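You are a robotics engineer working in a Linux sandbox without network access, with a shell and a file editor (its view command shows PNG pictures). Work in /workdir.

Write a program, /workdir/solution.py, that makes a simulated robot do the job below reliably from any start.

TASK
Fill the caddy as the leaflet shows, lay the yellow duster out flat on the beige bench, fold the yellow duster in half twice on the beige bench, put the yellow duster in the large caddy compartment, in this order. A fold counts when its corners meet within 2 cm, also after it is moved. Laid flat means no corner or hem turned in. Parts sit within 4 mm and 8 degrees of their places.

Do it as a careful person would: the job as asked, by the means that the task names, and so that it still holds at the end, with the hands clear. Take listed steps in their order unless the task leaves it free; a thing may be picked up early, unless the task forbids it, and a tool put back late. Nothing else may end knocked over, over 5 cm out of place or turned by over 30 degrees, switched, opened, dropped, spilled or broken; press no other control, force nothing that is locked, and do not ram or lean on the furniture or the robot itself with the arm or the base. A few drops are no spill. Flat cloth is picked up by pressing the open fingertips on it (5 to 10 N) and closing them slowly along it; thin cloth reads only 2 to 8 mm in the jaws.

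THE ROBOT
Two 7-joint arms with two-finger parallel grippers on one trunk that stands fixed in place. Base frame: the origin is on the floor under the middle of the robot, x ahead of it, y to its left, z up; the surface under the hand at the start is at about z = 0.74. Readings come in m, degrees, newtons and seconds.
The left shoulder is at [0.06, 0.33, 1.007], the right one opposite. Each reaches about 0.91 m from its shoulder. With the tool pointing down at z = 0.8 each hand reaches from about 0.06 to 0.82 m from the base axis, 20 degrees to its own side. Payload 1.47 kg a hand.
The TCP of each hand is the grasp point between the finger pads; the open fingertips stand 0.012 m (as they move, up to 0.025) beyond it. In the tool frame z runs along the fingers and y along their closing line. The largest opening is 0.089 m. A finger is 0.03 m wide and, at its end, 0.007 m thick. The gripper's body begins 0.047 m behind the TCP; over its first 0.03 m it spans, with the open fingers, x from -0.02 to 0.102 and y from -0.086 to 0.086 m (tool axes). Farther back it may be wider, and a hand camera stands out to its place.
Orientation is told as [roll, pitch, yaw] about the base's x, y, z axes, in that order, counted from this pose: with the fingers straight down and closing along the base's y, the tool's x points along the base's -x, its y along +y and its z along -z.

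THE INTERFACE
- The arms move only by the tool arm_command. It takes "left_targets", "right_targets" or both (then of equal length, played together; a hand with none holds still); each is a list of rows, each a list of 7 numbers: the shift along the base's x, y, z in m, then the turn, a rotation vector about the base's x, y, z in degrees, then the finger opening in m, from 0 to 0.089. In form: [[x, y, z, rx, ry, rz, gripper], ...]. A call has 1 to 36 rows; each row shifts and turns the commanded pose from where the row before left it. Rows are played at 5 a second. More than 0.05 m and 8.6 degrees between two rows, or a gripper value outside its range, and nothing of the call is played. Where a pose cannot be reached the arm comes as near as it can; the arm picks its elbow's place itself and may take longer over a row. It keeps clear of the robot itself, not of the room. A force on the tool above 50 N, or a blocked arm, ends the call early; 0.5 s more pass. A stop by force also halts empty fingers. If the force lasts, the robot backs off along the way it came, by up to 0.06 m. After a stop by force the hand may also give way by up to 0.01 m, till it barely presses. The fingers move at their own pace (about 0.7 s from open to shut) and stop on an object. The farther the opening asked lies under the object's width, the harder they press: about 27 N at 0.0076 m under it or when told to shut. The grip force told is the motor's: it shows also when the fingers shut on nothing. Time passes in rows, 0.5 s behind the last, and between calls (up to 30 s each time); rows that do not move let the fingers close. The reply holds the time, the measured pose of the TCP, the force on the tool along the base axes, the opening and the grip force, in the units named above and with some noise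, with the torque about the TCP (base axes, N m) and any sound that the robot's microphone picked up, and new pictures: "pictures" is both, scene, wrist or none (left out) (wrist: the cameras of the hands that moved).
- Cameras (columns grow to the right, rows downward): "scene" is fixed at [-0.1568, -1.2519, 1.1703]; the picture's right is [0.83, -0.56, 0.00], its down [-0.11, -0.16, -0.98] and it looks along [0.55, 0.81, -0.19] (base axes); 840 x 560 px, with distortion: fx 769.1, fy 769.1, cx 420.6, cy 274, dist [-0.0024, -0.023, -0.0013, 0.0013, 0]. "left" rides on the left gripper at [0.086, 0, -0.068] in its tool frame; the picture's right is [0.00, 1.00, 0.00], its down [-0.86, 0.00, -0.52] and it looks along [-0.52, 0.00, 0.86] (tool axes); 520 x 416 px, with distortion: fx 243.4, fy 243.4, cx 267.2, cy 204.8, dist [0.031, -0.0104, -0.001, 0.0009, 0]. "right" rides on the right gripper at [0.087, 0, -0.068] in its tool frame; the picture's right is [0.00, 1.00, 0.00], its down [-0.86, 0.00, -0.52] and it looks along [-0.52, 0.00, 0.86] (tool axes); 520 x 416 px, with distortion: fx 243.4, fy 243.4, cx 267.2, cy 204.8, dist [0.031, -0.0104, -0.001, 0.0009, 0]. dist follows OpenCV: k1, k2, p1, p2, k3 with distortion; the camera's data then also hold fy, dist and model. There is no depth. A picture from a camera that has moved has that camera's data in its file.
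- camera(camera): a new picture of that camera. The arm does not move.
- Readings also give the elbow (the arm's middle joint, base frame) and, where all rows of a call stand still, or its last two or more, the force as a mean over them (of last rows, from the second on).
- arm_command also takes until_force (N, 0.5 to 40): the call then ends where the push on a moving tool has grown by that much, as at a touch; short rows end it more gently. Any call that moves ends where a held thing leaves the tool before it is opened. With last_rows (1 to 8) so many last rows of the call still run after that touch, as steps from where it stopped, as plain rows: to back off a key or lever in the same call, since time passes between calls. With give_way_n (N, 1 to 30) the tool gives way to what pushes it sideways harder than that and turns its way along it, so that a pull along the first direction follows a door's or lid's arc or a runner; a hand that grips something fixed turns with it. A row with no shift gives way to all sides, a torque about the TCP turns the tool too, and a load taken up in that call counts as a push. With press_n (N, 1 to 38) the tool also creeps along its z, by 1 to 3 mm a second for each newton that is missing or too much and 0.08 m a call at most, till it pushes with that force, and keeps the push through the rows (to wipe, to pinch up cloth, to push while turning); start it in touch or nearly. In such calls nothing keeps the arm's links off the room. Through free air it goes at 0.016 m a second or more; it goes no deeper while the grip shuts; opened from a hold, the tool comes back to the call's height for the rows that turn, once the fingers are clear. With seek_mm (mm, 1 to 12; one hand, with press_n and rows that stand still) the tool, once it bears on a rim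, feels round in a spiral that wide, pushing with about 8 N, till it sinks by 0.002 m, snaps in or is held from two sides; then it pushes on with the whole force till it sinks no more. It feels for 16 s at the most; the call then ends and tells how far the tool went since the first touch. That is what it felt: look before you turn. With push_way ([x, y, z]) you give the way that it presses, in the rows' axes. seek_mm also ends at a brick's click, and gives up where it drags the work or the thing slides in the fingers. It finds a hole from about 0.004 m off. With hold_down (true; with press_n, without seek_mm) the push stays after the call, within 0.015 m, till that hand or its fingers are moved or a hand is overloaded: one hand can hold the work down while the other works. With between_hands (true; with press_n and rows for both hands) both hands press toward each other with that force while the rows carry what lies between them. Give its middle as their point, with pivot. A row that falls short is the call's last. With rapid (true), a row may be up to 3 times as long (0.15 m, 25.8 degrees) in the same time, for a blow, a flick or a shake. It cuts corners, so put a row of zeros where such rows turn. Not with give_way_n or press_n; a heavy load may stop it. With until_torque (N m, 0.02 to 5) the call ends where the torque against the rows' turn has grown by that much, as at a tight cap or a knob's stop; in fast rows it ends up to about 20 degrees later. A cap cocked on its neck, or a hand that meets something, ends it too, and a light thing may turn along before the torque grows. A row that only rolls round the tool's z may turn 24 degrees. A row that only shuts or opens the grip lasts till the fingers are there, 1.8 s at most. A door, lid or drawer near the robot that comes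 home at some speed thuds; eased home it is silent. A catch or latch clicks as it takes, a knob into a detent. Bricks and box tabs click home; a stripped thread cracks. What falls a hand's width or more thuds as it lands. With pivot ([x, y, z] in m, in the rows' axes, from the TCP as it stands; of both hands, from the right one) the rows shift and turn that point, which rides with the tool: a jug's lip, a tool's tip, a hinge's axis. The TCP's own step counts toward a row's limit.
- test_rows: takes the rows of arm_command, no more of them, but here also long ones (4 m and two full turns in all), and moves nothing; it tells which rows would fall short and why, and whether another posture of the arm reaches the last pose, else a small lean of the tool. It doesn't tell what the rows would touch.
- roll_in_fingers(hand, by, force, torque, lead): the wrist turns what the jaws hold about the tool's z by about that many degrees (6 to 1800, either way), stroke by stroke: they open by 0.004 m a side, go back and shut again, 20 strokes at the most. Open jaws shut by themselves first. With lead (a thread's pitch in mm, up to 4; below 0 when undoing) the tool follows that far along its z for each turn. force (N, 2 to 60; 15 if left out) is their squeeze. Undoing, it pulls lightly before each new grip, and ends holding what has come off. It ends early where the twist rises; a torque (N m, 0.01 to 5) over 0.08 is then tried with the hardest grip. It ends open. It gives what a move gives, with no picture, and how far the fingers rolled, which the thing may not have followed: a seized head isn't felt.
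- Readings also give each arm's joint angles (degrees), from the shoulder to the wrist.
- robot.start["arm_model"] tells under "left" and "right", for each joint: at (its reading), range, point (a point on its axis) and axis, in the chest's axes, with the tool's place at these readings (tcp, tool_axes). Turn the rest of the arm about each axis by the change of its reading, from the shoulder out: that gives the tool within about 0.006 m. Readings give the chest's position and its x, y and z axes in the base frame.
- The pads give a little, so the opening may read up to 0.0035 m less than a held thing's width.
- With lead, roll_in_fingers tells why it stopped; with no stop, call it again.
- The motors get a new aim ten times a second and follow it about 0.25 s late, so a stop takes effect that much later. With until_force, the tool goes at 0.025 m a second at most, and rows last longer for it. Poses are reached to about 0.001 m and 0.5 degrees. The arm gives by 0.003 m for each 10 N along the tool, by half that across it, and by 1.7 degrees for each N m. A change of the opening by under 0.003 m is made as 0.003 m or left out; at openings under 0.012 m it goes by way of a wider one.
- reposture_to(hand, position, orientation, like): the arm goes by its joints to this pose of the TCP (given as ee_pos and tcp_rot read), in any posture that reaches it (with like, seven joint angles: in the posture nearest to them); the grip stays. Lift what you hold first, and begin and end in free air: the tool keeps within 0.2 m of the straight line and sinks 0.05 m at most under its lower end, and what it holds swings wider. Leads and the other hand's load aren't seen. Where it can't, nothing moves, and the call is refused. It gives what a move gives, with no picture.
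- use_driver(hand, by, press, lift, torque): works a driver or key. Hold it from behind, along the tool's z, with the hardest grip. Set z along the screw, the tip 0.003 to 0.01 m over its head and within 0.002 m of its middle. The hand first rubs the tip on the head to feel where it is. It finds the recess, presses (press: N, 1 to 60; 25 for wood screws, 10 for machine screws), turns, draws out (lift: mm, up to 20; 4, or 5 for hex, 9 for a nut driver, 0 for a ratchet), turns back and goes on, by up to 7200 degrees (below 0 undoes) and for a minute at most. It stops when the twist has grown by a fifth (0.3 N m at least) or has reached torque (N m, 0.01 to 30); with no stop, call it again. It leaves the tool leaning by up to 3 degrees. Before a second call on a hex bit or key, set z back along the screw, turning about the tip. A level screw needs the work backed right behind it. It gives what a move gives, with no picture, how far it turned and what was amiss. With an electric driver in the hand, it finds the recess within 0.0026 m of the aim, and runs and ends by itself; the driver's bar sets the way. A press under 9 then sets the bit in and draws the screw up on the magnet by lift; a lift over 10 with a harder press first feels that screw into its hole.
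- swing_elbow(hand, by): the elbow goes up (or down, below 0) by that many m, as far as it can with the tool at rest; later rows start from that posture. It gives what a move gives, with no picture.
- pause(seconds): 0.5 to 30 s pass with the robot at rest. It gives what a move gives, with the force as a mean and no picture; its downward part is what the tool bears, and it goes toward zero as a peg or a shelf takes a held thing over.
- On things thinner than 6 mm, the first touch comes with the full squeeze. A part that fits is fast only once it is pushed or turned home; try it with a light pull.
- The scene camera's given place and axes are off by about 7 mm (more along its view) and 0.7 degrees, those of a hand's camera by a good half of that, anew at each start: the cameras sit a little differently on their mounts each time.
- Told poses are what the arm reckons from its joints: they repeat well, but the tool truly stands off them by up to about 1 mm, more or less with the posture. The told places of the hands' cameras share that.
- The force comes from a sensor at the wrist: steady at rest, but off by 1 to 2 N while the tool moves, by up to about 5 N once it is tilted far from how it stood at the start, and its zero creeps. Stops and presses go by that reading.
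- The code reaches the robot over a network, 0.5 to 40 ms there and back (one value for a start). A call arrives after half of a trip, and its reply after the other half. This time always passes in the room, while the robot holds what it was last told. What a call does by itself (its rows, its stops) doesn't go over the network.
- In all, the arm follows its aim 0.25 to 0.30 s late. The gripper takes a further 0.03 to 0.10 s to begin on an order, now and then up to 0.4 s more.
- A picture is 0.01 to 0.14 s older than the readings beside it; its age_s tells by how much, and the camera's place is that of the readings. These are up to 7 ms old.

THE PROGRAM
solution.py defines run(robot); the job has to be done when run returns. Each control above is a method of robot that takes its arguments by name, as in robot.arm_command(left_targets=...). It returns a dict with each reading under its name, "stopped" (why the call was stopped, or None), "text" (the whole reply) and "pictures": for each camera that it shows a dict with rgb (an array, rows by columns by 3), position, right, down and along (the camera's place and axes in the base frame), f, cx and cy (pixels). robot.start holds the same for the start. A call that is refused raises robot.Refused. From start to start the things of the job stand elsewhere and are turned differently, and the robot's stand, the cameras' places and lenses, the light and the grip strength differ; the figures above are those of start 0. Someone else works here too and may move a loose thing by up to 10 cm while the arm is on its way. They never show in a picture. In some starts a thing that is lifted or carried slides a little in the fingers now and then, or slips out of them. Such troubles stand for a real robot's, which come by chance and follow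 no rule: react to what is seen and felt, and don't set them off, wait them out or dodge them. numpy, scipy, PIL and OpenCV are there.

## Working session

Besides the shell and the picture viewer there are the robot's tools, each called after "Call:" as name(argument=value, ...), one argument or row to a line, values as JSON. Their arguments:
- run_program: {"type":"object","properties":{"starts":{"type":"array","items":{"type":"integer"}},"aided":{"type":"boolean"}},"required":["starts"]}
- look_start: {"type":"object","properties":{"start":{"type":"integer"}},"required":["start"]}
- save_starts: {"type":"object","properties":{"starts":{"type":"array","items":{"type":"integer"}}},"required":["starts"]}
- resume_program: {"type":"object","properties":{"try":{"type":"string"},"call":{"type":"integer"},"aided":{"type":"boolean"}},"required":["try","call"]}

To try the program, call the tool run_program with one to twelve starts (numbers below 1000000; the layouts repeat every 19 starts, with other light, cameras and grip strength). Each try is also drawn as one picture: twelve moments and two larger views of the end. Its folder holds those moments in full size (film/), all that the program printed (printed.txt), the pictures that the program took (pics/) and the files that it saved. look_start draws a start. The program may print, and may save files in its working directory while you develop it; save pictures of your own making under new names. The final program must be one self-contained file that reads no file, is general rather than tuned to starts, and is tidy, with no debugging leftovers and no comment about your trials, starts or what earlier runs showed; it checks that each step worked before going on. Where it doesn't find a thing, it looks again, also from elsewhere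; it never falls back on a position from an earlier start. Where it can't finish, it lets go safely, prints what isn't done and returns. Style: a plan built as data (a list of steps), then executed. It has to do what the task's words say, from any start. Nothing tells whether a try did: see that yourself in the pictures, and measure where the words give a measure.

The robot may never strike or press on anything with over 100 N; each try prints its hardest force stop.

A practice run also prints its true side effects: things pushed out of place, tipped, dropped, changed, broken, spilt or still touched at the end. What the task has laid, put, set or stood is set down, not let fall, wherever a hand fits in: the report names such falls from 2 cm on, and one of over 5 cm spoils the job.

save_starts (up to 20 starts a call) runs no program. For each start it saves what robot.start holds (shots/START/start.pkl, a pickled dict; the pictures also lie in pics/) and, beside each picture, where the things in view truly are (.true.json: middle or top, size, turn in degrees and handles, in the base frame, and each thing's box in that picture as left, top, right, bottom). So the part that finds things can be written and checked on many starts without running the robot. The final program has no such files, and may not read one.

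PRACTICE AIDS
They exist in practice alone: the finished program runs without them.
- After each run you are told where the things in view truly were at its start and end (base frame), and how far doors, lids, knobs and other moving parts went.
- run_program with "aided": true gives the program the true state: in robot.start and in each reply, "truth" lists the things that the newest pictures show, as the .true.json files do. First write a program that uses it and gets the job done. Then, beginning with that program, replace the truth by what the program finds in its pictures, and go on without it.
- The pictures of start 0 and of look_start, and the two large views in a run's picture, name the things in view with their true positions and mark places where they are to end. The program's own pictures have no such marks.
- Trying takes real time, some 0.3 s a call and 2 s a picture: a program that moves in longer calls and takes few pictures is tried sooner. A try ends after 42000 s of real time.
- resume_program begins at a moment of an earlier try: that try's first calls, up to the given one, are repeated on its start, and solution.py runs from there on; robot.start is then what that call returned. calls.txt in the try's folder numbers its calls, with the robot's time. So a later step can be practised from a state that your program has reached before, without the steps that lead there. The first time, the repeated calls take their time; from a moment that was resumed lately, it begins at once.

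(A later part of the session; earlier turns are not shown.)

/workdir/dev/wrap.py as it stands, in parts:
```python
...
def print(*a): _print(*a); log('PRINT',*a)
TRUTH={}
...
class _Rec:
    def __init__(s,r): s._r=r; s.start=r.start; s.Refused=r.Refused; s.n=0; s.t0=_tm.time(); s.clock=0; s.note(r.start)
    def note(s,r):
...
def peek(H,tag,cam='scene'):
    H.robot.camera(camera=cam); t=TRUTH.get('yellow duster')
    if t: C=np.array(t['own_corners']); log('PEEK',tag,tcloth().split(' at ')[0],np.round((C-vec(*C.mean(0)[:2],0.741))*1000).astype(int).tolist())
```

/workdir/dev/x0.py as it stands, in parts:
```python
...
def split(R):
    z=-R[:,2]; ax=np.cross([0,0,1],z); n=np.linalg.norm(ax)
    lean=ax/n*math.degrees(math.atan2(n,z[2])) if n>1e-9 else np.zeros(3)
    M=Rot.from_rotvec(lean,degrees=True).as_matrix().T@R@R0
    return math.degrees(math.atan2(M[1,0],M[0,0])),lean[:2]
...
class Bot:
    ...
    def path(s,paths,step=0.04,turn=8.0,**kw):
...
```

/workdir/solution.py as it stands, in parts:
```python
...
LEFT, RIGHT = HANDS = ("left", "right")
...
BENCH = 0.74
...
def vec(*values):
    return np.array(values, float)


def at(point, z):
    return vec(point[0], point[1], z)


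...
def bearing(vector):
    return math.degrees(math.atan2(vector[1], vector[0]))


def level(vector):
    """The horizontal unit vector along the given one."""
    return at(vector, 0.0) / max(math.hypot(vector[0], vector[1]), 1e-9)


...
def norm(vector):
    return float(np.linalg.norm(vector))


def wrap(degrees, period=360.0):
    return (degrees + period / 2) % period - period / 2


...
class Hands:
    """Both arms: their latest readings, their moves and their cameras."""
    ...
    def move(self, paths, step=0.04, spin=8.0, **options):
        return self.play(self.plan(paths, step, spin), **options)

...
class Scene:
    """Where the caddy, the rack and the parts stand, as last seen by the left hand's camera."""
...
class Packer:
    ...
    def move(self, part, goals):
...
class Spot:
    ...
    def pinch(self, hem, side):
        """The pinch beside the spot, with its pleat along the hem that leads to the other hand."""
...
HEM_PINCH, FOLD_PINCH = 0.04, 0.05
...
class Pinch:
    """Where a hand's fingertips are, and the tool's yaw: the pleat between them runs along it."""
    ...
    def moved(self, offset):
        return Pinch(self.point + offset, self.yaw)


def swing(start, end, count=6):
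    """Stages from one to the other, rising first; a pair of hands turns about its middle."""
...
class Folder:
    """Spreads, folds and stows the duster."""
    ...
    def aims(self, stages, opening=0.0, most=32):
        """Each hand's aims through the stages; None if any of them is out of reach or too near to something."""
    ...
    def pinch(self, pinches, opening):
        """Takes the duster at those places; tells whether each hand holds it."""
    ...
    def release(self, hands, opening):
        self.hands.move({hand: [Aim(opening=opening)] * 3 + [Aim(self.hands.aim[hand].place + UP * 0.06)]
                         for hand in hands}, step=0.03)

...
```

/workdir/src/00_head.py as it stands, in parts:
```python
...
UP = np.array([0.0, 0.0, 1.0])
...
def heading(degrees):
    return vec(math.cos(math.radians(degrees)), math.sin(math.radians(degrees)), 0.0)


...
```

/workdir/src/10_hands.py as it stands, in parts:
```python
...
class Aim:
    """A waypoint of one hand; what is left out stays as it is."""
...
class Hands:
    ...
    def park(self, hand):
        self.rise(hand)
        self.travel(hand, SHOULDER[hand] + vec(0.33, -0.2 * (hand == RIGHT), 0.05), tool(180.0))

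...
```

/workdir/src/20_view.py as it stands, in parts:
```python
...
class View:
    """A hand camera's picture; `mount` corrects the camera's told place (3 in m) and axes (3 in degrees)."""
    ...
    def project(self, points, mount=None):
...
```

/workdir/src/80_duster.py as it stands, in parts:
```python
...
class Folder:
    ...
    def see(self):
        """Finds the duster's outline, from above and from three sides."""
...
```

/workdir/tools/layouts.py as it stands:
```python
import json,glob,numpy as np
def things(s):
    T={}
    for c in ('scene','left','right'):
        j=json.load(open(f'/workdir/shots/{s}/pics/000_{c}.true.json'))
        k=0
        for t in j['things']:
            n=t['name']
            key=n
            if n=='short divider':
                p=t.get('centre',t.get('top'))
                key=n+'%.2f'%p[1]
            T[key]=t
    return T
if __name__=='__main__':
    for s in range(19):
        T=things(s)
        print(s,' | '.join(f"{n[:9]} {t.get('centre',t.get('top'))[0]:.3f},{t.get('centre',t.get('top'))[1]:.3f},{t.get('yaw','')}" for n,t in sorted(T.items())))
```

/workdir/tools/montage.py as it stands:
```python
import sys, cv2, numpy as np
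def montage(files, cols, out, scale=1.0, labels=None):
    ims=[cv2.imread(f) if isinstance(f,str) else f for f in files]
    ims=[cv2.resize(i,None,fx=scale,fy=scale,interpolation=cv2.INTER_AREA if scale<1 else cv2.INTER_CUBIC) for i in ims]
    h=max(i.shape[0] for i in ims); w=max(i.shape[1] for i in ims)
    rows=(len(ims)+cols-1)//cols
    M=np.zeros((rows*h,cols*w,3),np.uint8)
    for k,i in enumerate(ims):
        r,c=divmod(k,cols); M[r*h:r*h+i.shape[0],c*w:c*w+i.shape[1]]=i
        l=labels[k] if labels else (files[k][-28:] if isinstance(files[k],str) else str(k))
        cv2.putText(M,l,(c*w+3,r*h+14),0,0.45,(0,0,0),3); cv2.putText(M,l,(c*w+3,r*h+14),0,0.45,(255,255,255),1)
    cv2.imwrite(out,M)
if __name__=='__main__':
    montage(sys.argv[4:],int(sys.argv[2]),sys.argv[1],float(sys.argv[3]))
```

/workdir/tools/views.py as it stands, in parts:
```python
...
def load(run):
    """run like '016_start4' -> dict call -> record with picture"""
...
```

```bash
cd /workdir && cat src/50_scene.py src/60_caddy.py; ls runs | tail -12; cat tools/cloth.py tools/views.py tools/s.sh tools/b.sh
```

```text
# ---------------------------------------------------------------- keeping track of the kit

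class Scene:
    """Where the caddy, the rack and the parts stand, as last seen by the left hand's camera."""

    def __init__(self, hands):
        self.hands = hands
        self.caddy = self.rack = None
        self.where = {}

    def home(self, part):
        return self.caddy.then(part.home)

    def obstacles(self, skip=None):
        heights = np.arange(0, 0.27, 0.015)
        leaflet = self.rack.world([(0.27 + 0.7 * height, y, BENCH + height)
                                   for height in heights for y in np.arange(-0.24, 0.241, 0.015)])
        return np.concatenate([leaflet, self.caddy.world(CADDY.body)]
                              + [pose.world(part.shape.body) for part, pose in self.where.items() if part is not skip])

    def uncovered(self, views, spot=None, skip=None):
        """The views without the loose parts that stand nearer to the camera than the spot."""
        return [view.without([pose.world(part.shape.body) for part, pose in self.where.items()
                              if part in LOOSE and part is not skip and
                              (spot is None or norm((pose.centre - view.eye)[:2]) < norm((spot - view.eye)[:2]))])
                for view in views]

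    def find_caddy(self, views, slack=None):
        views = self.uncovered(views)
        pose, support = fit_outline(CADDY, views, self.caddy, 14 if slack else 5, slack) if self.caddy else (None, 0)
        if support < 0.6:
            pose = search(CADDY, views, (0.6, 0.35), (0.3, 0.45))
            pose, support = fit_outline(CADDY, views, pose, 14, slack) if pose else (None, 0)
        if support < (0.6 if self.caddy else 0.2):
            return False
        before, self.caddy = self.caddy, pose
        for part, its_pose in self.where.items():
            if np.all(abs(before.local(its_pose.centre)[:2]) < CADDY_HALF):
                self.where[part] = pose.then(before.sees(its_pose))
        return True

    def find_rack(self, views):
        self.rack = search_rack(views, (self.caddy.x - 0.16, self.caddy.y), (0.2, 0.3))
        if self.rack:
            self.hands.wall = self.rack.y + 0.28
            self.where.update((part, self.rack.then(place)) for part, place in zip(DIVIDERS, RACK_PLACES))
        return self.rack is not None

    def follow(self, part, views, reach=5):
        """Refines the part's pose if it is seen at about its last known place."""
        if part not in self.where:
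            return False
        pose = self.where[part]
        pose, support = fit_outline(part.shape, self.uncovered(views, pose.centre, part), pose, reach)
        if support > 0.4:
            self.where[part] = pose
        return support > 0.4

    def find(self, part, views):
        """Searches the bench for a loose part."""
        if part is not PAD and PAD in self.where:
            views = [view.without([self.where[PAD].world(SPONGE.body)]) for view in views]
        pose = search(part.shape, views, (self.rack.x + 0.03, self.rack.y - 0.12), (0.2, 0.42))
        if pose is None:
            return False
        pose.lift = part.home.lift * np.all(abs(self.caddy.local(pose.centre)[:2]) < CADDY_HALF)
        pose, support = fit_outline(part.shape, views, pose, 5)
        if support > 0.4:
            self.where[part] = white_side_back(views, pose) if part is PAD else pose
        return support > 0.4

    def look_around(self):
        """Yields pictures of the caddy and the rack from all sides that the arm can get to."""
        for x, y, z, wrist, pitch in ((-0.05, -0.22, 1.1, 80, 10), (-0.22, -0.15, 1.15, 60, 10), (0.03, 0, 1.05, 170, 10),
                                      (-0.18, 0, 1.2, 170, 31), (-0.05, 0.12, 1.08, 250, 10), (-0.22, 0.15, 1.15, 300, 10)):
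            eye = at(self.caddy.centre + vec(x, y, 0), z)
            eye[1] = min(eye[1], self.hands.wall - 0.05)
            axes = tool(self.hands.arm[LEFT].outward(eye) + wrist, pitch)
            if self.hands.posture(LEFT, eye - axes @ CAMERA_IN_TOOL, axes) is not None:
                yield self.hands.look_from(LEFT, eye - axes @ CAMERA_IN_TOOL, axes)

    def survey(self):
        """Finds the caddy, the rack and the parts, and learns from the caddy how the camera sits on the hand."""
        views = []
        for x, y in ((0.46, 0.33), (0.5, 0.1), (0.56, 0.3)):
            views.append(self.hands.look_from(LEFT, vec(x, y, 1.15), tool(180, CAMERA_TILT)))
            if self.find_caddy(views):
                break
        else:
            raise Trouble("the caddy was not found")
        for view in self.look_around():
            views.append(view)
            if len(views) >= 3 and not self.rack:
                self.find_caddy(views, slack=(0.004, 0.4))
                self.find_rack(views)
        self.find_caddy(views, slack=(0.003, 0.3))
        views = [view.blank([]) for view in views]
        if not self.find_rack(views):
            raise Trouble("the rack with the dividers was not found")
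        for part in LOOSE:
            if not self.find(part, views):
                self.hunt(part)

    def hunt(self, part):
        """Looks for a part from all sides; the other loose ones are followed on the way."""
        self.hands.rise(LEFT)
        self.hands.grip([LEFT], OPEN)
        views = list(self.look_around())
        self.find_caddy(views)
        seen = {one: self.follow(one, views) or one in LOOSE and self.find(one, views) for one in (*LOOSE, part)}
        if not seen[part]:
            raise Trouble(f"the {part.name} was not found")

    def read_label(self, part):
        """Walks round a bottle until an edge of its label shows well."""
        views, out = [], self.hands.arm[LEFT].outward(self.where[part].centre)
        for wrist in (180, 90, 270, 30, 330, 135, 225):
            view = self.hands.look_at(LEFT, at(self.where[part].centre, BENCH + 0.07), out + wrist, 40, 0.3)
            views += [view] if view else []
            if view and not self.follow(part, [view], 8):
                if self.find(part, [view]):
                    views = [view]
                else:
                    self.hunt(part)
                    views = []
            pose = self.where[part]
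            pose.yaw, strength = label_yaw(part.shape, self.uncovered(views, pose.centre, part), pose)
            if strength > 0.5:
                return


# ---------------------------------------------------------------- filling the caddy

SLOT_SEARCH = [(0, 0, 0), (0.8, 0, 0), (-0.8, 0, 0), (0, 0.7, 0), (0, -0.7, 0), (1.6, 0, 0), (-1.6, 0, 0),
               *product((0.6, -0.6), (0.8, -0.8), (0.3, -0.3)), *product((0, 1.3, -1.3), (1.5, -1.5), (0,))]


class Packer:
    """Moves the kit's parts with the left hand."""

    def __init__(self, hands, scene):
        self.hands = hands
        self.scene = scene

    def fit(self, part):
        """Brings the part to its place in the caddy and checks it there."""
        for _ in range(5):
            if part.shape.round:
                self.scene.read_label(part)
            turns = (0, 180) if part in DIVIDERS else (0,)
            if self.move(part, [self.scene.home(part).then(Pose(0, 0, yaw)) for yaw in turns]):
                if self.sits_right(part):
                    return
        raise Trouble(f"the {part.name} is not in its place")

    def move(self, part, goals):
        choice = choose_grip(self.hands, part, self.scene.where[part], goals, self.scene.obstacles(part))
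        if choice is None:
            raise Trouble(f"the {part.name} cannot be reached")
        grip, goal, lift = choice
        log('PLAN',part.name,self.scene.where[part],goal,lift,grip.point,yaw_and_lean(grip.axes))
        if not self.take(part, grip, lift):
            return False
        self.hands.travel(LEFT, *grip.on(goal, lift))
        self.check_hold(part)
        return self.put(part, grip, self.scene.caddy.sees(goal), lift)

    def take(self, part, grip, lift):
        hands, scene = self.hands, self.scene
        planned = scene.where[part]
        hands.rise(LEFT)
        hands.travel(LEFT, *grip.on(planned, lift if part in DIVIDERS else 0.11))
        for up in (None, 0.05):
            if up:
                hands.go(LEFT, Aim(*grip.on(scene.where[part], up)))
            hands.wait([LEFT], 1)
            ok = scene.follow(part, [hands.look(LEFT)])
            log('FOLLOW',part.name,ok,scene.where[part],terr(part,scene.where[part]))
            if not ok or norm(scene.where[part].centre - planned.centre) > 0.006:
                scene.hunt(part)
                return False
        pose = scene.where[part]
        hands.grip([LEFT], part.approach, 4)
        if part in DIVIDERS and room_for(part, grip, pose, scene.caddy.world(CADDY.body)) < 0.003:
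            self.lower(grip, pose, [(0.023, 0.002)], 3.0)
            for opening in (0.024, 0.034, part.approach):
                hands.grip([LEFT], opening)
        if self.lower(grip, pose, [(0.0, 0.004)], 3.0) > 0.004:
            hands.rise(LEFT)
            return False
        hands.grip([LEFT], part.shut, 4)
        hands.shift(LEFT, UP * 0.03, step=0.01)
        hands.go(LEFT, Aim(*grip.on(pose, lift)))
        self.check_hold(part)
        return True

    def check_hold(self, part):
        if not (0.0015 < self.hands.width(LEFT) < part.width + 0.003 and self.hands.squeeze(LEFT) > 1.2):
            log('LOST',part.name,self.hands.place(LEFT),self.hands.width(LEFT),self.hands.squeeze(LEFT))
            self.hands.rise(LEFT); self.hands.grip([LEFT],OPEN); list(self.scene.look_around())
            raise Trouble('lost '+part.name)

    def sight_caddy(self, part, grip):
        """Looks for the caddy past the part in the hand."""
        hands, scene = self.hands, self.scene
        hands.wait([LEFT], 1)
        view, axes = hands.look(LEFT), hands.axes(LEFT)
        top = grip.holding(UP * part.shape.top, hands.place(LEFT), axes)
        held = Pose(top[0], top[1], bearing((axes @ grip.axes.T)[:, 0]), top[2] - part.shape.top)
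        before = scene.caddy
        ok = scene.find_caddy([view.without([grip.holding(part.shape.body, hands.place(LEFT), axes)])])
        log('HOVER',part.name,ok,before.sees(scene.caddy),'TRUE',tslide(part,held))

    def lower(self, grip, pose, stages, force):
        """Lowers the tool through the stages (height, step a row) until it touches; tells its height over the pose."""
        place, axes = grip.on(pose)
        heights = [self.hands.aim[LEFT].place[2] - place[2]]
        self.hands.go(LEFT, Aim(place + UP * heights[0], axes))
        for height, step in stages:
            heights += list(np.linspace(heights[-1], height, max(math.ceil((heights[-1] - height) / step), 0) + 1)[1:])
        self.hands.go(LEFT, *[Aim(place + UP * height) for height in heights], until_force=force)
        return self.hands.place(LEFT)[2] - place[2]

    def slot_in(self, part, grip, inside):
        """Feels for the slot: first lengthwise past the caddy's rim, then sideways between the ribs."""
        hands, goal = self.hands, self.scene.caddy.then(inside)
        ribs = 0.043 if part is LONG else 0.021
        if part is not LONG:
            off_wall = self.scene.caddy.then(replace(inside, y=inside.y + 0.002))
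            self.lower(grip, off_wall, [(0.04, 0.003), (0.034, 0.005)], 2.0)
        for across, along, yaw in SLOT_SEARCH:
            aim = goal.then(Pose(across / 1000, along / 1000, yaw))
            height = self.lower(grip, aim, [(ribs + 0.007, 0.002), (ribs - 0.004, 0.0008)], 2.0)
            through = not hands.reading["stopped"]
            if through:
                height = self.lower(grip, aim, [(0.01, 0.003), (-0.005, 0.0015)], 4.0)
            e=goal.local(grip.holding(UP*0.765,hands.place(LEFT),hands.axes(LEFT)))
            log('DOWN',part.name,across,along,yaw,through,round(height,4),np.round(e[:2]*1000,1),hands.reading['left_torque'])
            self.check_hold(part)
            if height < ribs - 0.004:
                return True
            hands.shift(LEFT, UP * (0.007 if part is LONG else 0.004))
        return False

    def put(self, part, grip, inside, lift):
        hands, scene = self.hands, self.scene
        scene.where.pop(part, None)
        hands.go(LEFT, Aim(*grip.on(scene.caddy.then(inside), min(lift, 0.1))))
        self.sight_caddy(part, grip)
        goal = scene.caddy.then(inside)
        hands.go(LEFT, Aim(*grip.on(goal, 0.068)))
        self.check_hold(part)
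        if part in LOOSE:
            log('DOWN',part.name,round(self.lower(grip, goal, [(0.016, 0.005), (-0.005, 0.0015)], 2.0),4))
        elif not self.slot_in(part, grip, inside):
            hands.look(LEFT)
            raise Trouble('blocked')
        self.check_hold(part)
        hands.grip([LEFT], part.width + (0.005 if part is PAD else 0.01))
        hands.shift(LEFT, UP * 0.04, step=0.02)
        hands.go(LEFT, Aim(*grip.on(goal, lift), OPEN))
        scene.where[part] = goal
        return True

    def sits_right(self, part):
        hands, scene = self.hands, self.scene
        views = [hands.look(LEFT), hands.look_at(LEFT, at(scene.where[part].centre, BENCH + 0.06), 60, 35, 0.32)]
        a = scene.find_caddy(views)
        b = scene.follow(part, views, 8)
        pose = scene.where[part]
        if part.shape.round:
            pose.yaw, strength = label_yaw(part.shape, scene.uncovered(views, pose.centre, part), pose)
            log('label',strength)
        miss = scene.home(part).sees(pose)
        log('SITS',part.name,a,b,miss,'true',terr(part,tpose('caddy').then(part.home)))
        return True
025_start1
025_start13
025_start19
025_start5
025_start7
025_start9
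026_start1
026_start11
026_start13
026_start15
026_start3
026_start5
exec(open('/workdir/tools/lib.py').read())
import re
def draw(sh,views,truth=None,half=0.21,step=0.0015):
    g=grid(sh.centre,(half,half),step,0.741)[::-1,::-1]
    v=views[0]; im=u8(v.sample(v.rgb,v.project(g)))
    P=lambda p:(int(round((g[0,0,1]-p[1])/step)),int(round((g[0,0,0]-p[0])/step)))
    for p,r in zip(sh.outline+sh.outward*0.004,sh.raised): cv2.circle(im,P(p),0,(255,0,0) if r<0.003 else (0,255,0) if r<0.006 else (0,0,255),-1)
    for s in sh.spots():
        if s.merit>0.15: cv2.circle(im,P(s.point),3,(0,0,0),1); cv2.putText(im,f"{s.merit:.2f}",P(s.point),0,0.4,(0,0,0),1)
    for c in truth if truth is not None else []: cv2.drawMarker(im,P(c),(255,0,255),cv2.MARKER_CROSS,9)
    return im
def mount_of(run):
    m=re.search(r'MOUNT \[(.*)\]',open(f'/workdir/runs/{run}/log.txt').read())
    if m: return np.array(m.group(1).replace(',',' ').split(),float)
    d=[r for r in load(run).values() if 'survey' in r['tag'] or 'look_around' in r['tag']]; m=np.zeros(6)
    vs=[mk(r,m) for r in d]; c=[t for r in d for t in r['truth'] if t['name']=='caddy'][0]
    fit_outline(CADDY,vs,tp(c),14,(0.004,0.4)); return m
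def sheets(run):
    """groups of successive left views taken by see()"""
    d=load(run); m=mount_of(run); groups=[]; last=-9
    for n,r in d.items():
        if 'see' in r['tag'].split('<'):
            if n-last>4: groups.append([])
            groups[-1].append(r); last=n
    for g in groups:
        t=[t for r in g for t in r['truth'] or [] if t['name']=='yellow duster']; t=t[-1] if t else None
        vs=[mk(r,m) for r in g]
        c=t['centre'] if t else Sheet(vs[:1],vs[0].eye).centre
        yield g[0]['n'],Sheet(vs,c),vs,t
if __name__=='__main__':
    ims=[];labs=[]
    for run in sys.argv[2:]:
        run,*idx=run.split(':')
        for k,(n,sh,vs,t) in enumerate(sheets(run)):
            if idx and k not in eval('['+idx[0]+']'): continue
            ims.append(draw(sh,vs,t and t['own_corners'])); labs.append(f"{run.split('start')[1]} #{n} {sh.area/0.09:.2f}")
    show(ims,int(sys.argv[1]),1.0,labs)
import sys,glob,pickle,cv2,os,numpy as np
sys.path.insert(0,'/workdir/tools')
from montage import montage
def load(run):
    """run like '016_start4' -> dict call -> record with picture"""
    d={}
    for f in sorted(glob.glob(f'/workdir/runs/{run}/v_*.pkl')):
        r=pickle.load(open(f,'rb')); n=int(f[-8:-4]); r['n']=n
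        g=sorted(glob.glob(f'/workdir/runs/{run}/pics/*.png'))[3+len(d):]
        if 'rgb' not in r['pic']: r['pic']['rgb']=cv2.imread(g[0])[:,:,::-1].copy()
        d[n]=r
    return d
if __name__=='__main__':
    cols=int(sys.argv[1]); sc=float(sys.argv[2]); ims=[];labs=[]
    for a in sys.argv[3:]:
        run,*idx=a.split(':'); d=load(run)
        for n in (eval('['+idx[0]+']') if idx else d):
            if n not in d: continue
            i=d[n]['pic']['rgb'][:,:,::-1].copy()
            if d[n]['cam']=='scene': i=cv2.resize(i,(624,416),interpolation=cv2.INTER_AREA)[:,52:572]
            ims.append(i); labs.append(f"{run.split('start')[1]}#{n} {d[n]['tag'][:28]}")
    montage(ims,cols,'/workdir/viz/m.png',sc,labs)
#!/bin/bash
# s.sh RUN pattern : filtered logs
for f in /workdir/runs/$1_*/log.txt; do echo "== $(basename $(dirname $f))"; grep -E "$2" $f | sed 's/j\[[^]]*\]//' | cut -c1-${3:-170}; done
#!/bin/bash
# b.sh [experiment file] : development build
cd /workdir; cat src/*.py $1 dev/wrap.py > solution.py; python -m py_compile solution.py && rm -rf __pycache__
```

```bash
cd /workdir && tools/s.sh 026 'PEEK|FOLD|PINCH' 200 | grep -A14 -E '== 026_start(1|5|13)$' | head -60; grep -n "camera scene" runs/026_start1/log.txt runs/026_start5/log.txt runs/026_start13/log.txt
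```

```text
== 026_start1
PINCH [0.0028, 0.0036] [array([ 2. , -1.5, -2.7]), array([ 2. ,  1. , -2.3])]
PEEK flat open 1.0 top 0.748 gaps [303, 303, 301, 304, 436, 421] [[-153, 156, 0], [-150, -148, 4], [153, -154, 0], [151, 147, 7]]
FOLD 0 0.0 {'left': (0.509,0.036,-90), 'right': (0.509,-0.228,90)} {'left': (0.510,0.032,-90), 'right': (0.510,-0.232,90)} [ 1. -0. -0.]
PINCH [0.0032, 0.0036] [array([ 1.1, -1.4, -1.3]), array([ 1.4, -0.2, -0.8])]
PEEK hang open 0.11 top 0.906 gaps [298, 31, 303, 26, 310, 294] [[-15, 153, 12], [-12, -145, 13], [17, -155, 14], [10, 148, 18]]
PEEK laid open 0.48 top 0.764 gaps [304, 41, 304, 39, 315, 298] [[-20, 156, 0], [-19, -148, 4], [21, -156, 0], [18, 148, 0]]
PEEK fold open 0.5 top 0.756 gaps [304, 41, 303, 39, 314, 298] [[-20, 156, 0], [-19, -148, 4], [21, -155, 0], [18, 148, 0]]
FOLD 0 1.0 {'left': (0.506,-0.101,180), 'right': (0.395,-0.100,-0)} {'left': (0.506,-0.160,-180), 'right': (0.394,-0.160,0)} [ 0. -1. -0.]
PINCH [0.0048, 0.0028] [array([ 1. , -1.6, -0.8]), array([1.5, 1. , 0.3])]
PEEK hang open 0.11 top 0.907 gaps [40, 67, 61, 40, 86, 56] [[-25, 25, 14], [-24, -15, 19], [38, -32, 0], [12, 23, 0]]
PEEK laid open 0.25 top 0.778 gaps [43, 66, 38, 56, 75, 70] [[-33, 16, 0], [-27, -27, 0], [37, -11, 0], [22, 22, 10]]
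PEEK fold open 0.27 top 0.773 gaps [44, 66, 40, 57, 77, 70] [[-34, 16, 0], [-26, -27, 0], [38, -12, 0], [22, 24, 7]]
== 026_start11
PINCH [0.0028, 0.0024] [array([ 2.1, -1.8, -2.3]), array([ 2.4,  0.7, -2.6])]
--
== 026_start13
PINCH [0.0022, 0.0022] [array([ 1.9, -2. , -1.7]), array([ 1.7,  0.9, -1.7])]
PINCH [0.003, 0.0022] [array([ 1.4, -2.4, -2.2]), array([ 2.1,  1.2, -2.5])]
PEEK flat open 1.0 top 0.751 gaps [304, 299, 298, 301, 430, 420] [[153, -154, 0], [-151, -146, 0], [-149, 152, 0], [149, 148, 9]]
FOLD 0 0.0 {'left': (0.509,0.141,-90), 'right': (0.510,-0.126,90)} {'left': (0.510,0.133,-90), 'right': (0.510,-0.133,90)} [ 1. -0. -0.]
PINCH [0.0033, 0.0033] [array([ 1.8, -0.5, -0.5]), array([ 1.9,  0.9, -1.1])]
PEEK hang open 0.1 top 0.906 gaps [36, 296, 15, 303, 306, 294] [[12, -155, 14], [-22, -144, 16], [-2, 151, 14], [12, 148, 17]]
PEEK laid open 0.47 top 0.763 gaps [38, 300, 37, 303, 309, 298] [[18, -154, 0], [-19, -147, 0], [-18, 153, 0], [19, 149, 0]]
PEEK fold open 0.51 top 0.754 gaps [38, 300, 37, 302, 308, 299] [[18, -154, 0], [-20, -148, 0], [-18, 152, 0], [19, 148, 0]]
FOLD 0 1.0 {'left': (0.506,0.000,-179), 'right': (0.394,-0.001,1)} {'left': (0.506,-0.060,-180), 'right': (0.394,-0.060,0)} [ 0. -1. -0.]
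PINCH [0.0044, 0.0037] [array([ 0.6, -1.7, -0.2]), array([1.4, 0.6, 0.3])]
PEEK hang open 0.1 top 0.908 gaps [48, 55, 20, 11, 31, 48] [[15, 5, 14], [-10, -34, 25], [-11, 20, 20], [5, 9, 15]]
PEEK laid open 0.25 top 0.768 gaps [38, 7, 13, 27, 38, 17] [[25, 4, 3], [-11, -9, 0], [-12, -2, 1], [-2, 6, 0]]
PEEK fold open 0.27 top 0.764 gaps [39, 9, 13, 28, 38, 19] [[26, 4, 3], [-10, -10, 0], [-12, -1, 1], [-2, 7, 0]]
== 026_start15
--
== 026_start5
PINCH [0.0025, 0.0031] [array([ 1.9, -1.4, -1.7]), array([ 2.3,  0.5, -0.8])]
PEEK flat open 1.0 top 0.755 gaps [303, 297, 296, 304, 429, 420] [[-168, 137, 6], [-131, -164, 3], [164, -134, 10], [135, 161, 4]]
FOLD 0 0.3 {'left': (0.624,0.081,-84), 'right': (0.653,-0.183,96)} {'left': (0.610,0.113,-90), 'right': (0.610,-0.153,90)} [ 1. -0. -0.]
PINCH [0.0036, 0.0025] [array([ 1.6, -1.2, -0.7]), array([ 2.1,  0.8, -0.6])]
PEEK hang open 0.1 top 0.906 gaps [298, 38, 298, 31, 304, 296] [[-20, 151, 13], [-14, -148, 14], [24, -151, 17], [11, 148, 15]]
PEEK laid open 0.5 top 0.763 gaps [305, 8, 302, 9, 308, 299] [[-4, 155, 2], [-3, -150, 5], [3, -153, 0], [2, 149, 0]]
PEEK fold open 0.52 top 0.757 gaps [304, 9, 302, 9, 308, 298] [[-4, 155, 2], [-2, -150, 5], [4, -154, 0], [2, 149, 0]]
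runs/026_start1/log.txt:70:  #63 camera scene peek
runs/026_start1/log.txt:79:  #69 camera scene peek<fold
runs/026_start1/log.txt:82:  #71 camera scene peek<fold
runs/026_start1/log.txt:102:  #89 camera scene peek
runs/026_start1/log.txt:111:  #95 camera scene peek<fold
runs/026_start1/log.txt:114:  #97 camera scene peek<fold
runs/026_start1/log.txt:134:  #115 camera scene peek
runs/026_start5/log.txt:70:  #63 camera scene peek
runs/026_start5/log.txt:79:  #69 camera scene peek<fold
runs/026_start5/log.txt:82:  #71 camera scene peek<fold
runs/026_start5/log.txt:102:  #89 camera scene peek
runs/026_start13/log.txt:99:  #88 camera scene peek
runs/026_start13/log.txt:108:  #94 camera scene peek<fold
runs/026_start13/log.txt:111:  #96 camera scene peek<fold
runs/026_start13/log.txt:131:  #114 camera scene peek
runs/026_start13/log.txt:140:  #120 camera scene peek<fold
runs/026_start13/log.txt:143:  #122 camera scene peek<fold
runs/026_start13/log.txt:163:  #140 camera scene peek
```

```bash
cd /workdir && cat tools/lib.py | head -40; cat > /tmp/v.py <<'E'
exec(open('/workdir/tools/lib.py').read())
ims=[];labs=[]
for run,ns in (('026_start1',(69,71)),('026_start5',(69,71)),('026_start13',(94,96))):
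    d=load(run)
    for n in ns:
        r=d[n]; p=r['pic']; t=[t for t in r['truth'] if t['name']=='yellow duster'][0]
        b=t['box'] if 'box' in t else None
        im=p['rgb'][:,:,::-1]
        cx,cy=(b[0]+b[2])//2,(b[1]+b[3])//2
        x0,y0=max(int(cx)-130,0),max(int(cy)-100,0)
        ims.append(cv2.resize(im[y0:y0+180,x0:x0+260],None,fx=2.3,fy=2.3,interpolation=cv2.INTER_CUBIC)); labs.append(f'{run}#{n}')
montage(ims,2,'/workdir/viz/m.png',1.0,labs)
print(t)
E
python /tmp/v.py
```

```text
import glob,sys,pickle,json
for _f in sorted(glob.glob('/workdir/src/*.py')): exec(compile(open(_f).read(),_f,'exec'))
sys.path.insert(0,'/workdir/tools')
from montage import montage
from views import load
from layouts import things as layout
np.set_printoptions(precision=4,suppress=True,linewidth=180)
def u8(rgb,gain=1.0): return np.clip(np.asarray(rgb)[...,::-1]*gain,0,255).astype(np.uint8).copy()
def show(ims,cols=3,scale=1.0,labs=None): montage(ims,cols,'/workdir/viz/m.png',scale,labs or [str(i) for i in range(len(ims))])
def mk(r,m):
    h=r['cam']; rd=r['reading']; ro,pi,ya=rd[h+'_tcp_rot']
    return View(r['pic'],m,[f@tool(ya,pi,ro).T+np.array(rd[h+'_ee_pos']) for f in finger_parts(rd[h+'_grip_width'])])
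def err(p,t): return f"({(p.x-t['centre'][0])*1000:.1f},{(p.y-t['centre'][1])*1000:.1f},{wrap(p.yaw-t['yaw']-90):.1f})" if p else None
def tp(t): return Pose(*t['centre'][:2],t['yaw']+90)
def history(run,names=None):
    """prints the changes of the true poses over a run"""
    last={}
    for n,r in load(run).items():
        k=0
        for t in r['truth'] or []:
            nm=t['name']
            if nm=='short divider': nm+=str(k); k+=1
            if 'centre' not in t or nm in('yellow duster',) or (names and nm not in names): continue
            v=(t['centre'],t.get('yaw'),t.get('tilt'))
            if last.get(nm)!=v: print(n,r['tag'][:24],nm,*v)
            last[nm]=vTraceback (most recent call last):
  File "/tmp/v.py", line 9, in <module>
    cx,cy=(b[0]+b[2])//2,(b[1]+b[3])//2
           ~^^^
TypeError: 'NoneType' object is not subscriptable
```

```bash
cd /workdir && cat > tools/peeks.py <<'E'
# peeks.py cols RUN[:k,k] ... : crops of the scene pictures round the duster
exec(open('/workdir/tools/lib.py').read())
ims=[];labs=[]
for run in sys.argv[2:]:
    run,*idx=run.split(':')
    rs=[r for r in load(run).values() if r['cam']=='scene']
    for k,r in enumerate(rs):
        if idx and k not in eval('['+idx[0]+']'): continue
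        p=r['pic']; t=[t for t in r['truth'] or [] if t['name']=='yellow duster']
        if not t: continue
        v=View(p,np.zeros(6),[]); c=np.mean(t[0]['own_corners'],0); c[2]=(c[2]+t[0]['top_z'])/2
        cx,cy=v.project(c); im=p['rgb'][:,:,::-1]
        x0,y0=min(max(int(cx)-120,0),600),min(max(int(cy)-85,0),410)
        ims.append(cv2.resize(im[y0:y0+150,x0:x0+240],None,fx=2.2,fy=2.2,interpolation=cv2.INTER_CUBIC)); labs.append(f"{run.split('start')[1]}#{r['n']} k{k}")
montage(ims,int(sys.argv[1]),'/workdir/viz/m.png',1.0,labs)
E
python tools/peeks.py 3 026_start1:1,2,3 026_start5:1,2,3 026_start13:1,2,3
```

```text
(no output)
```

View /workdir/viz/m.png

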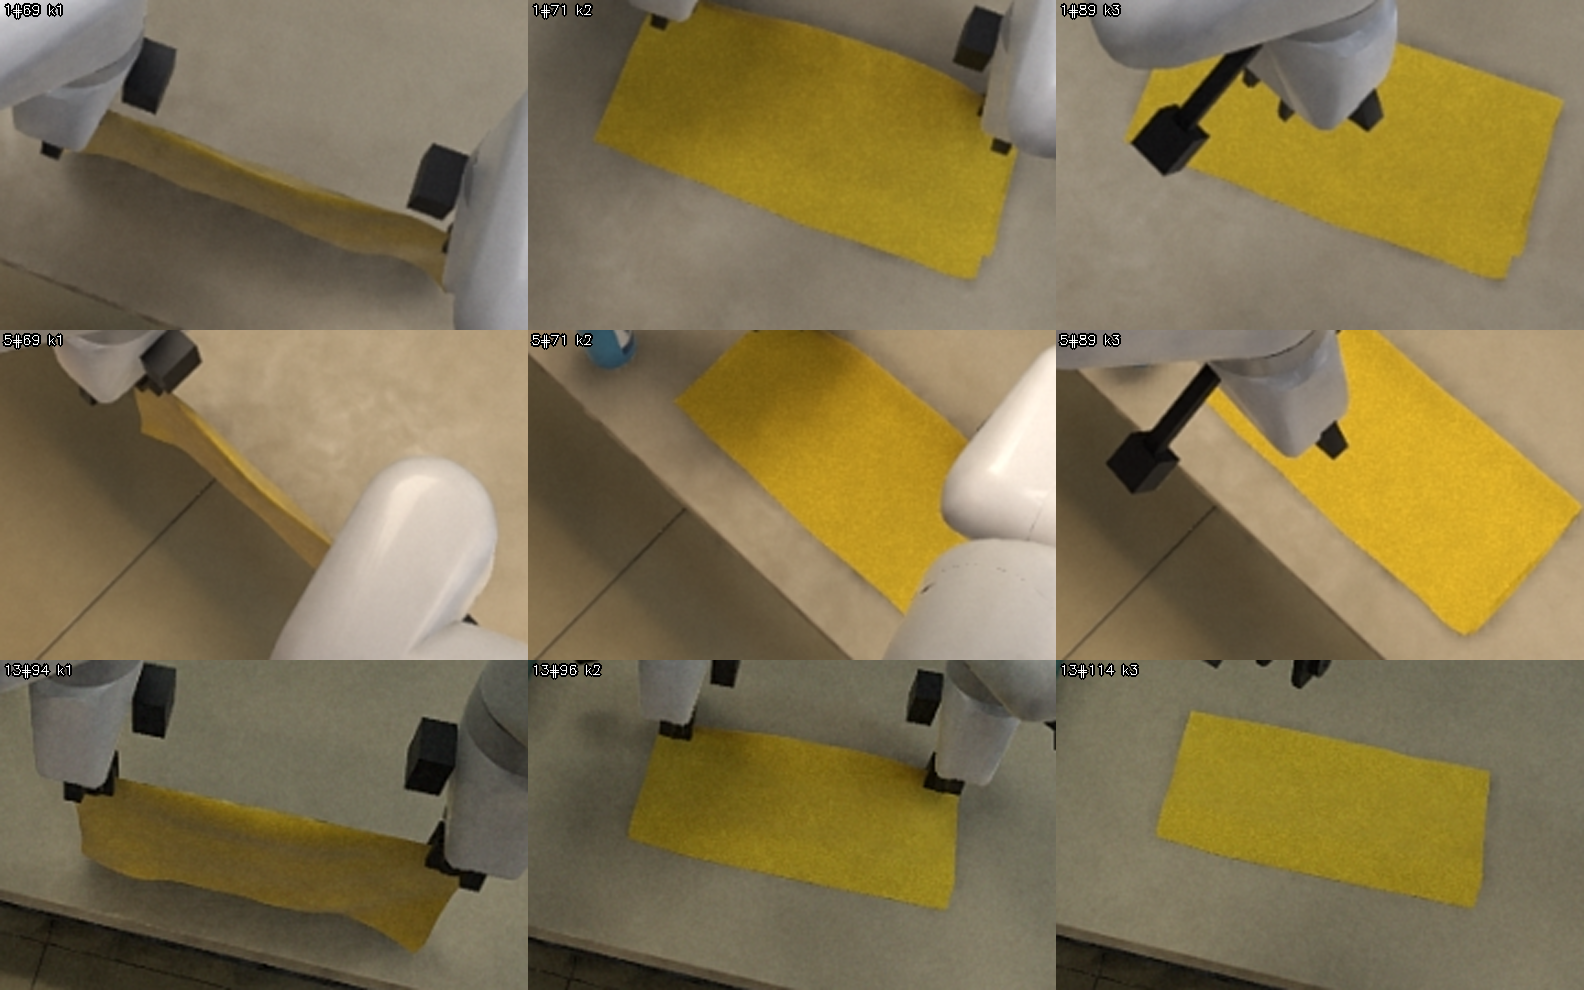

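```bash
cd /workdir && ls dev tools; grep -n "arm_model" dev/*.py tools/*.py | head; sed -n 55,66p runs/026_start1/calls.txt | cut -c1-150; python - <<'E'
import pickle
s=pickle.load(open('/workdir/shots/1/start.pkl','rb')) if __import__('os').path.exists('/workdir/shots/1/start.pkl') else None
print(s.keys())
E
cat tools/layouts.py | head -30; cat /tmp/c4.py
```

```text
dev:
e.py
explore_base.py
wrap.py
x0.py

tools:
b.sh
cloth.py
last.sh
layouts.py
lib.py
montage.py
peeks.py
s.sh
shots.py
views.py
55 101.2 s arm_command
56 101.2 s camera
57 104.6 s reposture_to
58 105.4 s arm_command
59 105.4 s camera
60 111.0 s reposture_to
61 111.7 s arm_command
62 111.7 s camera
63 112.0 s camera
64 118.5 s reposture_to
65 121.8 s reposture_to
66 123.8 s arm_command
dict_keys(['stopped', 'text', 'clock', 'left_ee_pos', 'left_tcp_rot', 'left_wrist_force', 'left_torque', 'left_grip_width', 'left_grip_force', 'left_joint angles', 'left_elbow', 'right_ee_pos', 'right_tcp_rot', 'right_wrist_force', 'right_torque', 'right_grip_width', 'right_grip_force', 'right_joint angles', 'right_elbow', 'chest position', 'chest axes', 'pictures', 'arm_model'])
import json,glob,numpy as np
def things(s):
    T={}
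    for c in ('scene','left','right'):
        j=json.load(open(f'/workdir/shots/{s}/pics/000_{c}.true.json'))
        k=0
        for t in j['things']:
            n=t['name']
            key=n
            if n=='short divider':
                p=t.get('centre',t.get('top'))
                key=n+'%.2f'%p[1]
            T[key]=t
    return T
if __name__=='__main__':
    for s in range(19):
        T=things(s)
        print(s,' | '.join(f"{n[:9]} {t.get('centre',t.get('top'))[0]:.3f},{t.get('centre',t.get('top'))[1]:.3f},{t.get('yaw','')}" for n,t in sorted(T.items())))
exec(open('/workdir/tools/lib.py').read())
import time
def log(*a): print('   ',*a)
tnear=lambda p:''
Pinch.__repr__=lambda p:f"({p.point[0]:.3f},{p.point[1]:.3f},{wrap(p.yaw):.0f})"
class Stop(Exception): pass
def stop(*a,**k): raise Stop
class R: pass
def rect(c,hx,hy):
    r=R(); r.corners=np.array([c+vec(a*hx,b*hy,0) for a,b in((1,-1),(1,1),(-1,1),(-1,-1))]); r.sides=np.linalg.norm(np.roll(r.corners,-1,0)-r.corners,axis=1); return r
for s in range(19):
    d=pickle.load(open(f'shots/{s}/start.pkl','rb')); T=layout(s); t=T['yellow duster']
    r=R(); r.start=d; H=Hands(r); S=Scene(H); F=Folder(H,S)
    S.caddy=tp(T['caddy']); S.rack=tp(T['long divider']).then(Pose(0.0175,0,0)); H.wall=S.rack.y+0.28; S.edge=S.rack.x-0.1315
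    for q in LOOSE: S.where[q]=S.home(q)
    t0=time.time(); c=F.work_spot(); print(s,c,round(time.time()-t0,1)); F.pinch=stop
    last=[]
    def log(*a): last[:]=a; print('   ',*a[1:])
    for k in range(2):
        try: F.fold(rect(c,0.15 if k==0 else 0.075,0.15))
        except Stop: c=np.mean([p.point for p in last[4].values()],0)-0.06*last[5]
        except Trouble as e: print(s,e)
    if time.time()-t0>2: print('   slow',time.time()-t0)
```

```bash
cd /workdir && python - <<'E'
import pickle
s=pickle.load(open('/workdir/shots/1/start.pkl','rb'))
open('dev/arm.py','w').write('ARM='+repr(s['arm_model'])+'\n')
E
cat > tools/b.sh <<'E'
#!/bin/bash
# b.sh [experiment file] : development build
cd /workdir; cat src/*.py $1 dev/arm.py dev/wrap.py > solution.py; python -m py_compile solution.py && rm -rf __pycache__
E
sed -i 's/def __init__(s,r): s._r=r; s.start=r.start;/def __init__(s,r): s._r=r; s.start={"arm_model":ARM,**r.start};/' dev/wrap.py
cat > dev/r.py <<'E'
def tsheet():
    C=np.array(TRUTH['yellow duster']['own_corners']); return C
def run(robot):
    H=Hands(robot); S=Scene(H); F=Folder(H,S)
    S.obstacles=lambda skip=None:np.array([[5.,5,5]])
    C=tsheet(); c=C.mean(0); o=np.argsort([bearing(p-c)%360 for p in C]); C=C[o]  # far-left, near-left, near-right, far-right
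    l,r=at((C[0]+C[1])/2,BENCH),at((C[2]+C[3])/2,BENCH); w=level(l-r); l,r=l-0.018*w,r+0.018*w
    P={LEFT:Pinch(l,bearing(w)+180),RIGHT:Pinch(r,bearing(w))}
    m=vec(c[0]+0.07,c[1],BENCH); half=norm(l-r)/2
    end={LEFT:Pinch(m+vec(0,half,0),270),RIGHT:Pinch(m-vec(0,half,0),90)}
    V=[[(0.25,0.153),(0.19,0.128),(0.14,0.112),(0.10,0.09),(0.019,0.022),(0,0.005)],
       [(0.24,0.153),(0.20,0.12),(0.143,0.098),(0.064,0.022),(0.045,0.008),(0,0.005)]]
    F.pinch(P,FOLD_PINCH)
    for k,curve in enumerate(V*2):
        lay=[{h:p.moved(vec(-b,0,z)) for h,p in end.items()} for b,z in curve]
        paths=F.aims((swing(P,lay[0],4)+lay[1:]) if k==0 else swing(end,lay[0],4)+lay[1:])
        H.move({h:p[:4] for h,p in paths.items()},step=0.02); peek(H,'hang')
        H.move({h:p[4:6] for h,p in paths.items()},step=0.015); peek(H,'mid')
        H.move({h:p[6:] for h,p in paths.items()},step=0.015); peek(H,'laid%d'%(k%2))
    F.release(HANDS,0.02); peek(H,'free')
E
tools/b.sh dev/r.py
```

```text
(no output)
```

Call:
resume_program(
  try="026_start1",
  call=63,
  aided=true,
)

```text
start 1: the program ran to its end; ended at 173 s after 30 calls; force stops 0; side effects: none; picture: runs/027_start1/film.png
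truly, at the start (base frame, m): caddy middle [0.52, 0.41, 0.765], turned -90.0 degrees; long divider middle [0.344, 0.41, 0.765], turned -90.0 degrees; short divider middle [0.379, 0.476, 0.765], turned -90.0 degrees; short divider middle [0.379, 0.344, 0.765], turned -90.0 degrees; glass spray bottle middle [0.267, 0.348, 0.816], turned -33.0 degrees; cream cleaner bottle middle [0.355, 0.6, 0.811], turned -24.0 degrees; pink sponge middle [0.293, 0.475, 0.77], turned -78.0 degrees; yellow duster middle [0.482, -0.068, 0.754], its own corners [[0.515, 0.018, 0.741], [0.594, -0.031, 0.745], [0.425, -0.22, 0.741], [0.361, 0.004, 0.741]], 40% lying open; beige bench top [0.53, -0.28, 0.74], turned -90.0 degrees; large caddy compartment top [0.52, 0.464, 0.743], turned -90.0 degrees; leaflet middle [0.734, 0.41, 0.873], turned -90.0 degrees
truly, at the end (base frame, m): caddy middle [0.52, 0.41, 0.765], turned -90.0 degrees; long divider middle [0.344, 0.41, 0.765], turned -90.0 degrees; short divider middle [0.379, 0.476, 0.765], turned -90.0 degrees; short divider middle [0.379, 0.344, 0.765], turned -90.0 degrees; glass spray bottle middle [0.267, 0.348, 0.816], turned -33.0 degrees; cream cleaner bottle middle [0.355, 0.6, 0.811], turned -24.0 degrees; pink sponge middle [0.293, 0.475, 0.77], turned -78.0 degrees; yellow duster middle [0.515, -0.097, 0.743], its own corners [[0.443, 0.056, 0.743], [0.444, -0.246, 0.747], [0.444, -0.251, 0.741], [0.449, 0.049, 0.741]], 51% lying open; beige bench top [0.53, -0.28, 0.74], turned -90.0 degrees; large caddy compartment top [0.52, 0.464, 0.743], turned -90.0 degrees; leaflet middle [0.734, 0.41, 0.873], turned -90.0 degrees
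```

```bash
cd /workdir && tools/s.sh 027 'PEEK|PINCH|Error' 170
```

```text
== 027_start1
PINCH [0.0024, 0.0036] [array([ 1.9, -1.3, -1.3]), array([ 1.3,  0.3, -0.5])]
PEEK hang open 0.11 top 0.905 gaps [296, 32, 304, 27, 310, 293] [[-15, 152, 11], [-14, -144, 13], [16, -156, 14], [11, 148, 18]]
PEEK mid open 0.22 top 0.87 gaps [301, 9, 300, 10, 308, 293] [[-3, 154, 0], [-2, -147, 4], [3, -154, 0], [3, 146, 0]]
PEEK laid0 open 0.49 top 0.764 gaps [305, 9, 303, 10, 312, 296] [[-3, 156, 2], [0, -148, 6], [2, -156, 0], [1, 148, 0]]
PEEK hang open 0.1 top 0.912 gaps [296, 23, 303, 18, 306, 294] [[-12, 151, 19], [-8, -145, 19], [13, -154, 16], [6, 149, 19]]
PEEK mid open 0.28 top 0.857 gaps [303, 7, 300, 11, 308, 295] [[-2, 155, 2], [-1, -148, 5], [0, -153, 0], [5, 147, 0]]
PEEK laid1 open 0.49 top 0.765 gaps [305, 8, 303, 8, 310, 298] [[-2, 156, 2], [-1, -150, 6], [-1, -154, 0], [3, 149, 0]]
PEEK hang open 0.1 top 0.911 gaps [298, 13, 302, 17, 306, 294] [[-9, 152, 20], [-4, -146, 20], [6, -154, 16], [8, 148, 19]]
PEEK mid open 0.21 top 0.871 gaps [302, 7, 301, 9, 308, 295] [[0, 154, 1], [-3, -148, 4], [-3, -154, 0], [5, 147, 0]]
PEEK laid0 open 0.49 top 0.765 gaps [305, 7, 303, 8, 310, 298] [[-2, 156, 2], [1, -150, 5], [-1, -154, 0], [2, 149, 0]]
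PEEK hang open 0.1 top 0.911 gaps [297, 20, 302, 17, 307, 293] [[-10, 152, 17], [-8, -145, 19], [10, -154, 16], [7, 148, 18]]
PEEK mid open 0.3 top 0.856 gaps [302, 8, 301, 12, 308, 295] [[-3, 154, 2], [-2, -148, 5], [0, -154, 0], [6, 147, 0]]
PEEK laid1 open 0.48 top 0.763 gaps [306, 8, 303, 10, 311, 298] [[-3, 156, 2], [-1, -150, 6], [-1, -155, 0], [4, 148, 0]]
PEEK free open 0.51 top 0.757 gaps [302, 8, 300, 9, 307, 295] [[-2, 154, 2], [-1, -148, 6], [-1, -153, 0], [4, 147, 0]]
```

```bash
cd /workdir && tail -3 runs/027_start1/calls.txt; cat > dev/r.py <<'E'
def tsheet():
    return np.array(TRUTH['yellow duster']['own_corners'])
def drag(end,d,L):
    return [{h:p.moved(UP*z-d*b) for h,p in end.items()} for b,z in [(L+0.111,L+0.014),(L+0.051,L-0.011),(L,L-0.027),(L-0.039,L-0.049),(0.019,0.022),(0,0.005)]]
def run(robot):
    H=Hands(robot); S=Scene(H); F=Folder(H,S)
    S.obstacles=lambda skip=None:np.array([[5.,5,5]])
    C=tsheet(); c=C.mean(0)
    P={LEFT:Pinch(vec(c[0]+0.132,c[1],BENCH),180),RIGHT:Pinch(vec(c[0]+0.018,c[1],BENCH),0)}
    end={h:p.moved(vec(-0.04,0.12,0)) for h,p in P.items()}
    F.pinch(P,FOLD_PINCH)
    lay=drag(end,heading(90),0.139)
    paths=F.aims(swing(P,lay[0],4)+lay[1:])
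    H.move({h:p[:4] for h,p in paths.items()},step=0.02); peek(H,'hang')
    H.move({h:p[4:6] for h,p in paths.items()},step=0.015); peek(H,'mid')
    H.move({h:p[6:] for h,p in paths.items()},step=0.015); peek(H,'laid')
    F.release(HANDS,0.02); peek(H,'free')
    H.move({h:[Aim(H.aim[h].place+vec(s*0.05,0,0.12))] for h,s in zip(HANDS,(1,-1))})
    H.park(RIGHT); peek(H,'free')
    F.centre=np.mean([p.point for p in end.values()],0)-0.06*heading(90); F.see(); peek(H,'end')
E
tools/b.sh dev/r.py
```

```text
91 170.2 s camera
92 172.8 s arm_command
93 172.8 s camera
```

Call:
resume_program(
  try="027_start1",
  call=93,
  aided=true,
)

```text
start 1: the program ran to its end; ended at 193 s after 6 calls; force stops 0; side effects: duster is still touched; picture: runs/028_start1/film.png
truly, at the start (base frame, m): caddy middle [0.52, 0.41, 0.765], turned -90.0 degrees; long divider middle [0.344, 0.41, 0.765], turned -90.0 degrees; short divider middle [0.379, 0.476, 0.765], turned -90.0 degrees; short divider middle [0.379, 0.344, 0.765], turned -90.0 degrees; glass spray bottle middle [0.267, 0.348, 0.816], turned -33.0 degrees; cream cleaner bottle middle [0.355, 0.6, 0.811], turned -24.0 degrees; pink sponge middle [0.293, 0.475, 0.77], turned -78.0 degrees; yellow duster middle [0.482, -0.068, 0.754], its own corners [[0.515, 0.018, 0.741], [0.594, -0.031, 0.745], [0.425, -0.22, 0.741], [0.361, 0.004, 0.741]], 40% lying open; beige bench top [0.53, -0.28, 0.74], turned -90.0 degrees; large caddy compartment top [0.52, 0.464, 0.743], turned -90.0 degrees; leaflet middle [0.734, 0.41, 0.873], turned -90.0 degrees
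truly, at the end (base frame, m): caddy middle [0.52, 0.41, 0.765], turned -90.0 degrees; long divider middle [0.344, 0.41, 0.765], turned -90.0 degrees; short divider middle [0.379, 0.476, 0.765], turned -90.0 degrees; glass spray bottle middle [0.267, 0.348, 0.816], turned -33.0 degrees; cream cleaner bottle middle [0.355, 0.6, 0.811], turned -24.0 degrees; pink sponge middle [0.293, 0.475, 0.77], turned -78.0 degrees; yellow duster middle [0.518, -0.098, 0.742], its own corners [[0.45, 0.037, 0.743], [0.444, -0.225, 0.747], [0.444, -0.233, 0.741], [0.457, 0.035, 0.741]], 46% lying open; beige bench top [0.53, -0.28, 0.74], turned -90.0 degrees; large caddy compartment top [0.52, 0.464, 0.743], turned -90.0 degrees
CRASH AttributeError("'NoneType' object has no attribute 'items'")
```

```bash
cd /workdir && tools/s.sh 028 'PEEK|PINCH|Error|SEE' 170; python tools/views.py 3 1.0 028_start1:'range(6,28)'
```

```text
== 028_start1
PINCH [0.0052, 0.006] [array([ 1.6, -1.4, -0.9]), array([2. , 1. , 0.6])]
AttributeError: 'NoneType' object has no attribute 'items'
PRINT CRASH AttributeError("'NoneType' object has no attribute 'items'")Traceback (most recent call last):
  File "/workdir/tools/views.py", line 22, in <module>
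    montage(ims,cols,'/workdir/viz/m.png',sc,labs)
    ~~~~~~~^^^^^^^^^^^^^^^^^^^^^^^^^^^^^^^^^^^^^^^
  File "/workdir/tools/montage.py", line 5, in montage
    h=max(i.shape[0] for i in ims); w=max(i.shape[1] for i in ims)
ValueError: max() iterable argument is empty
```

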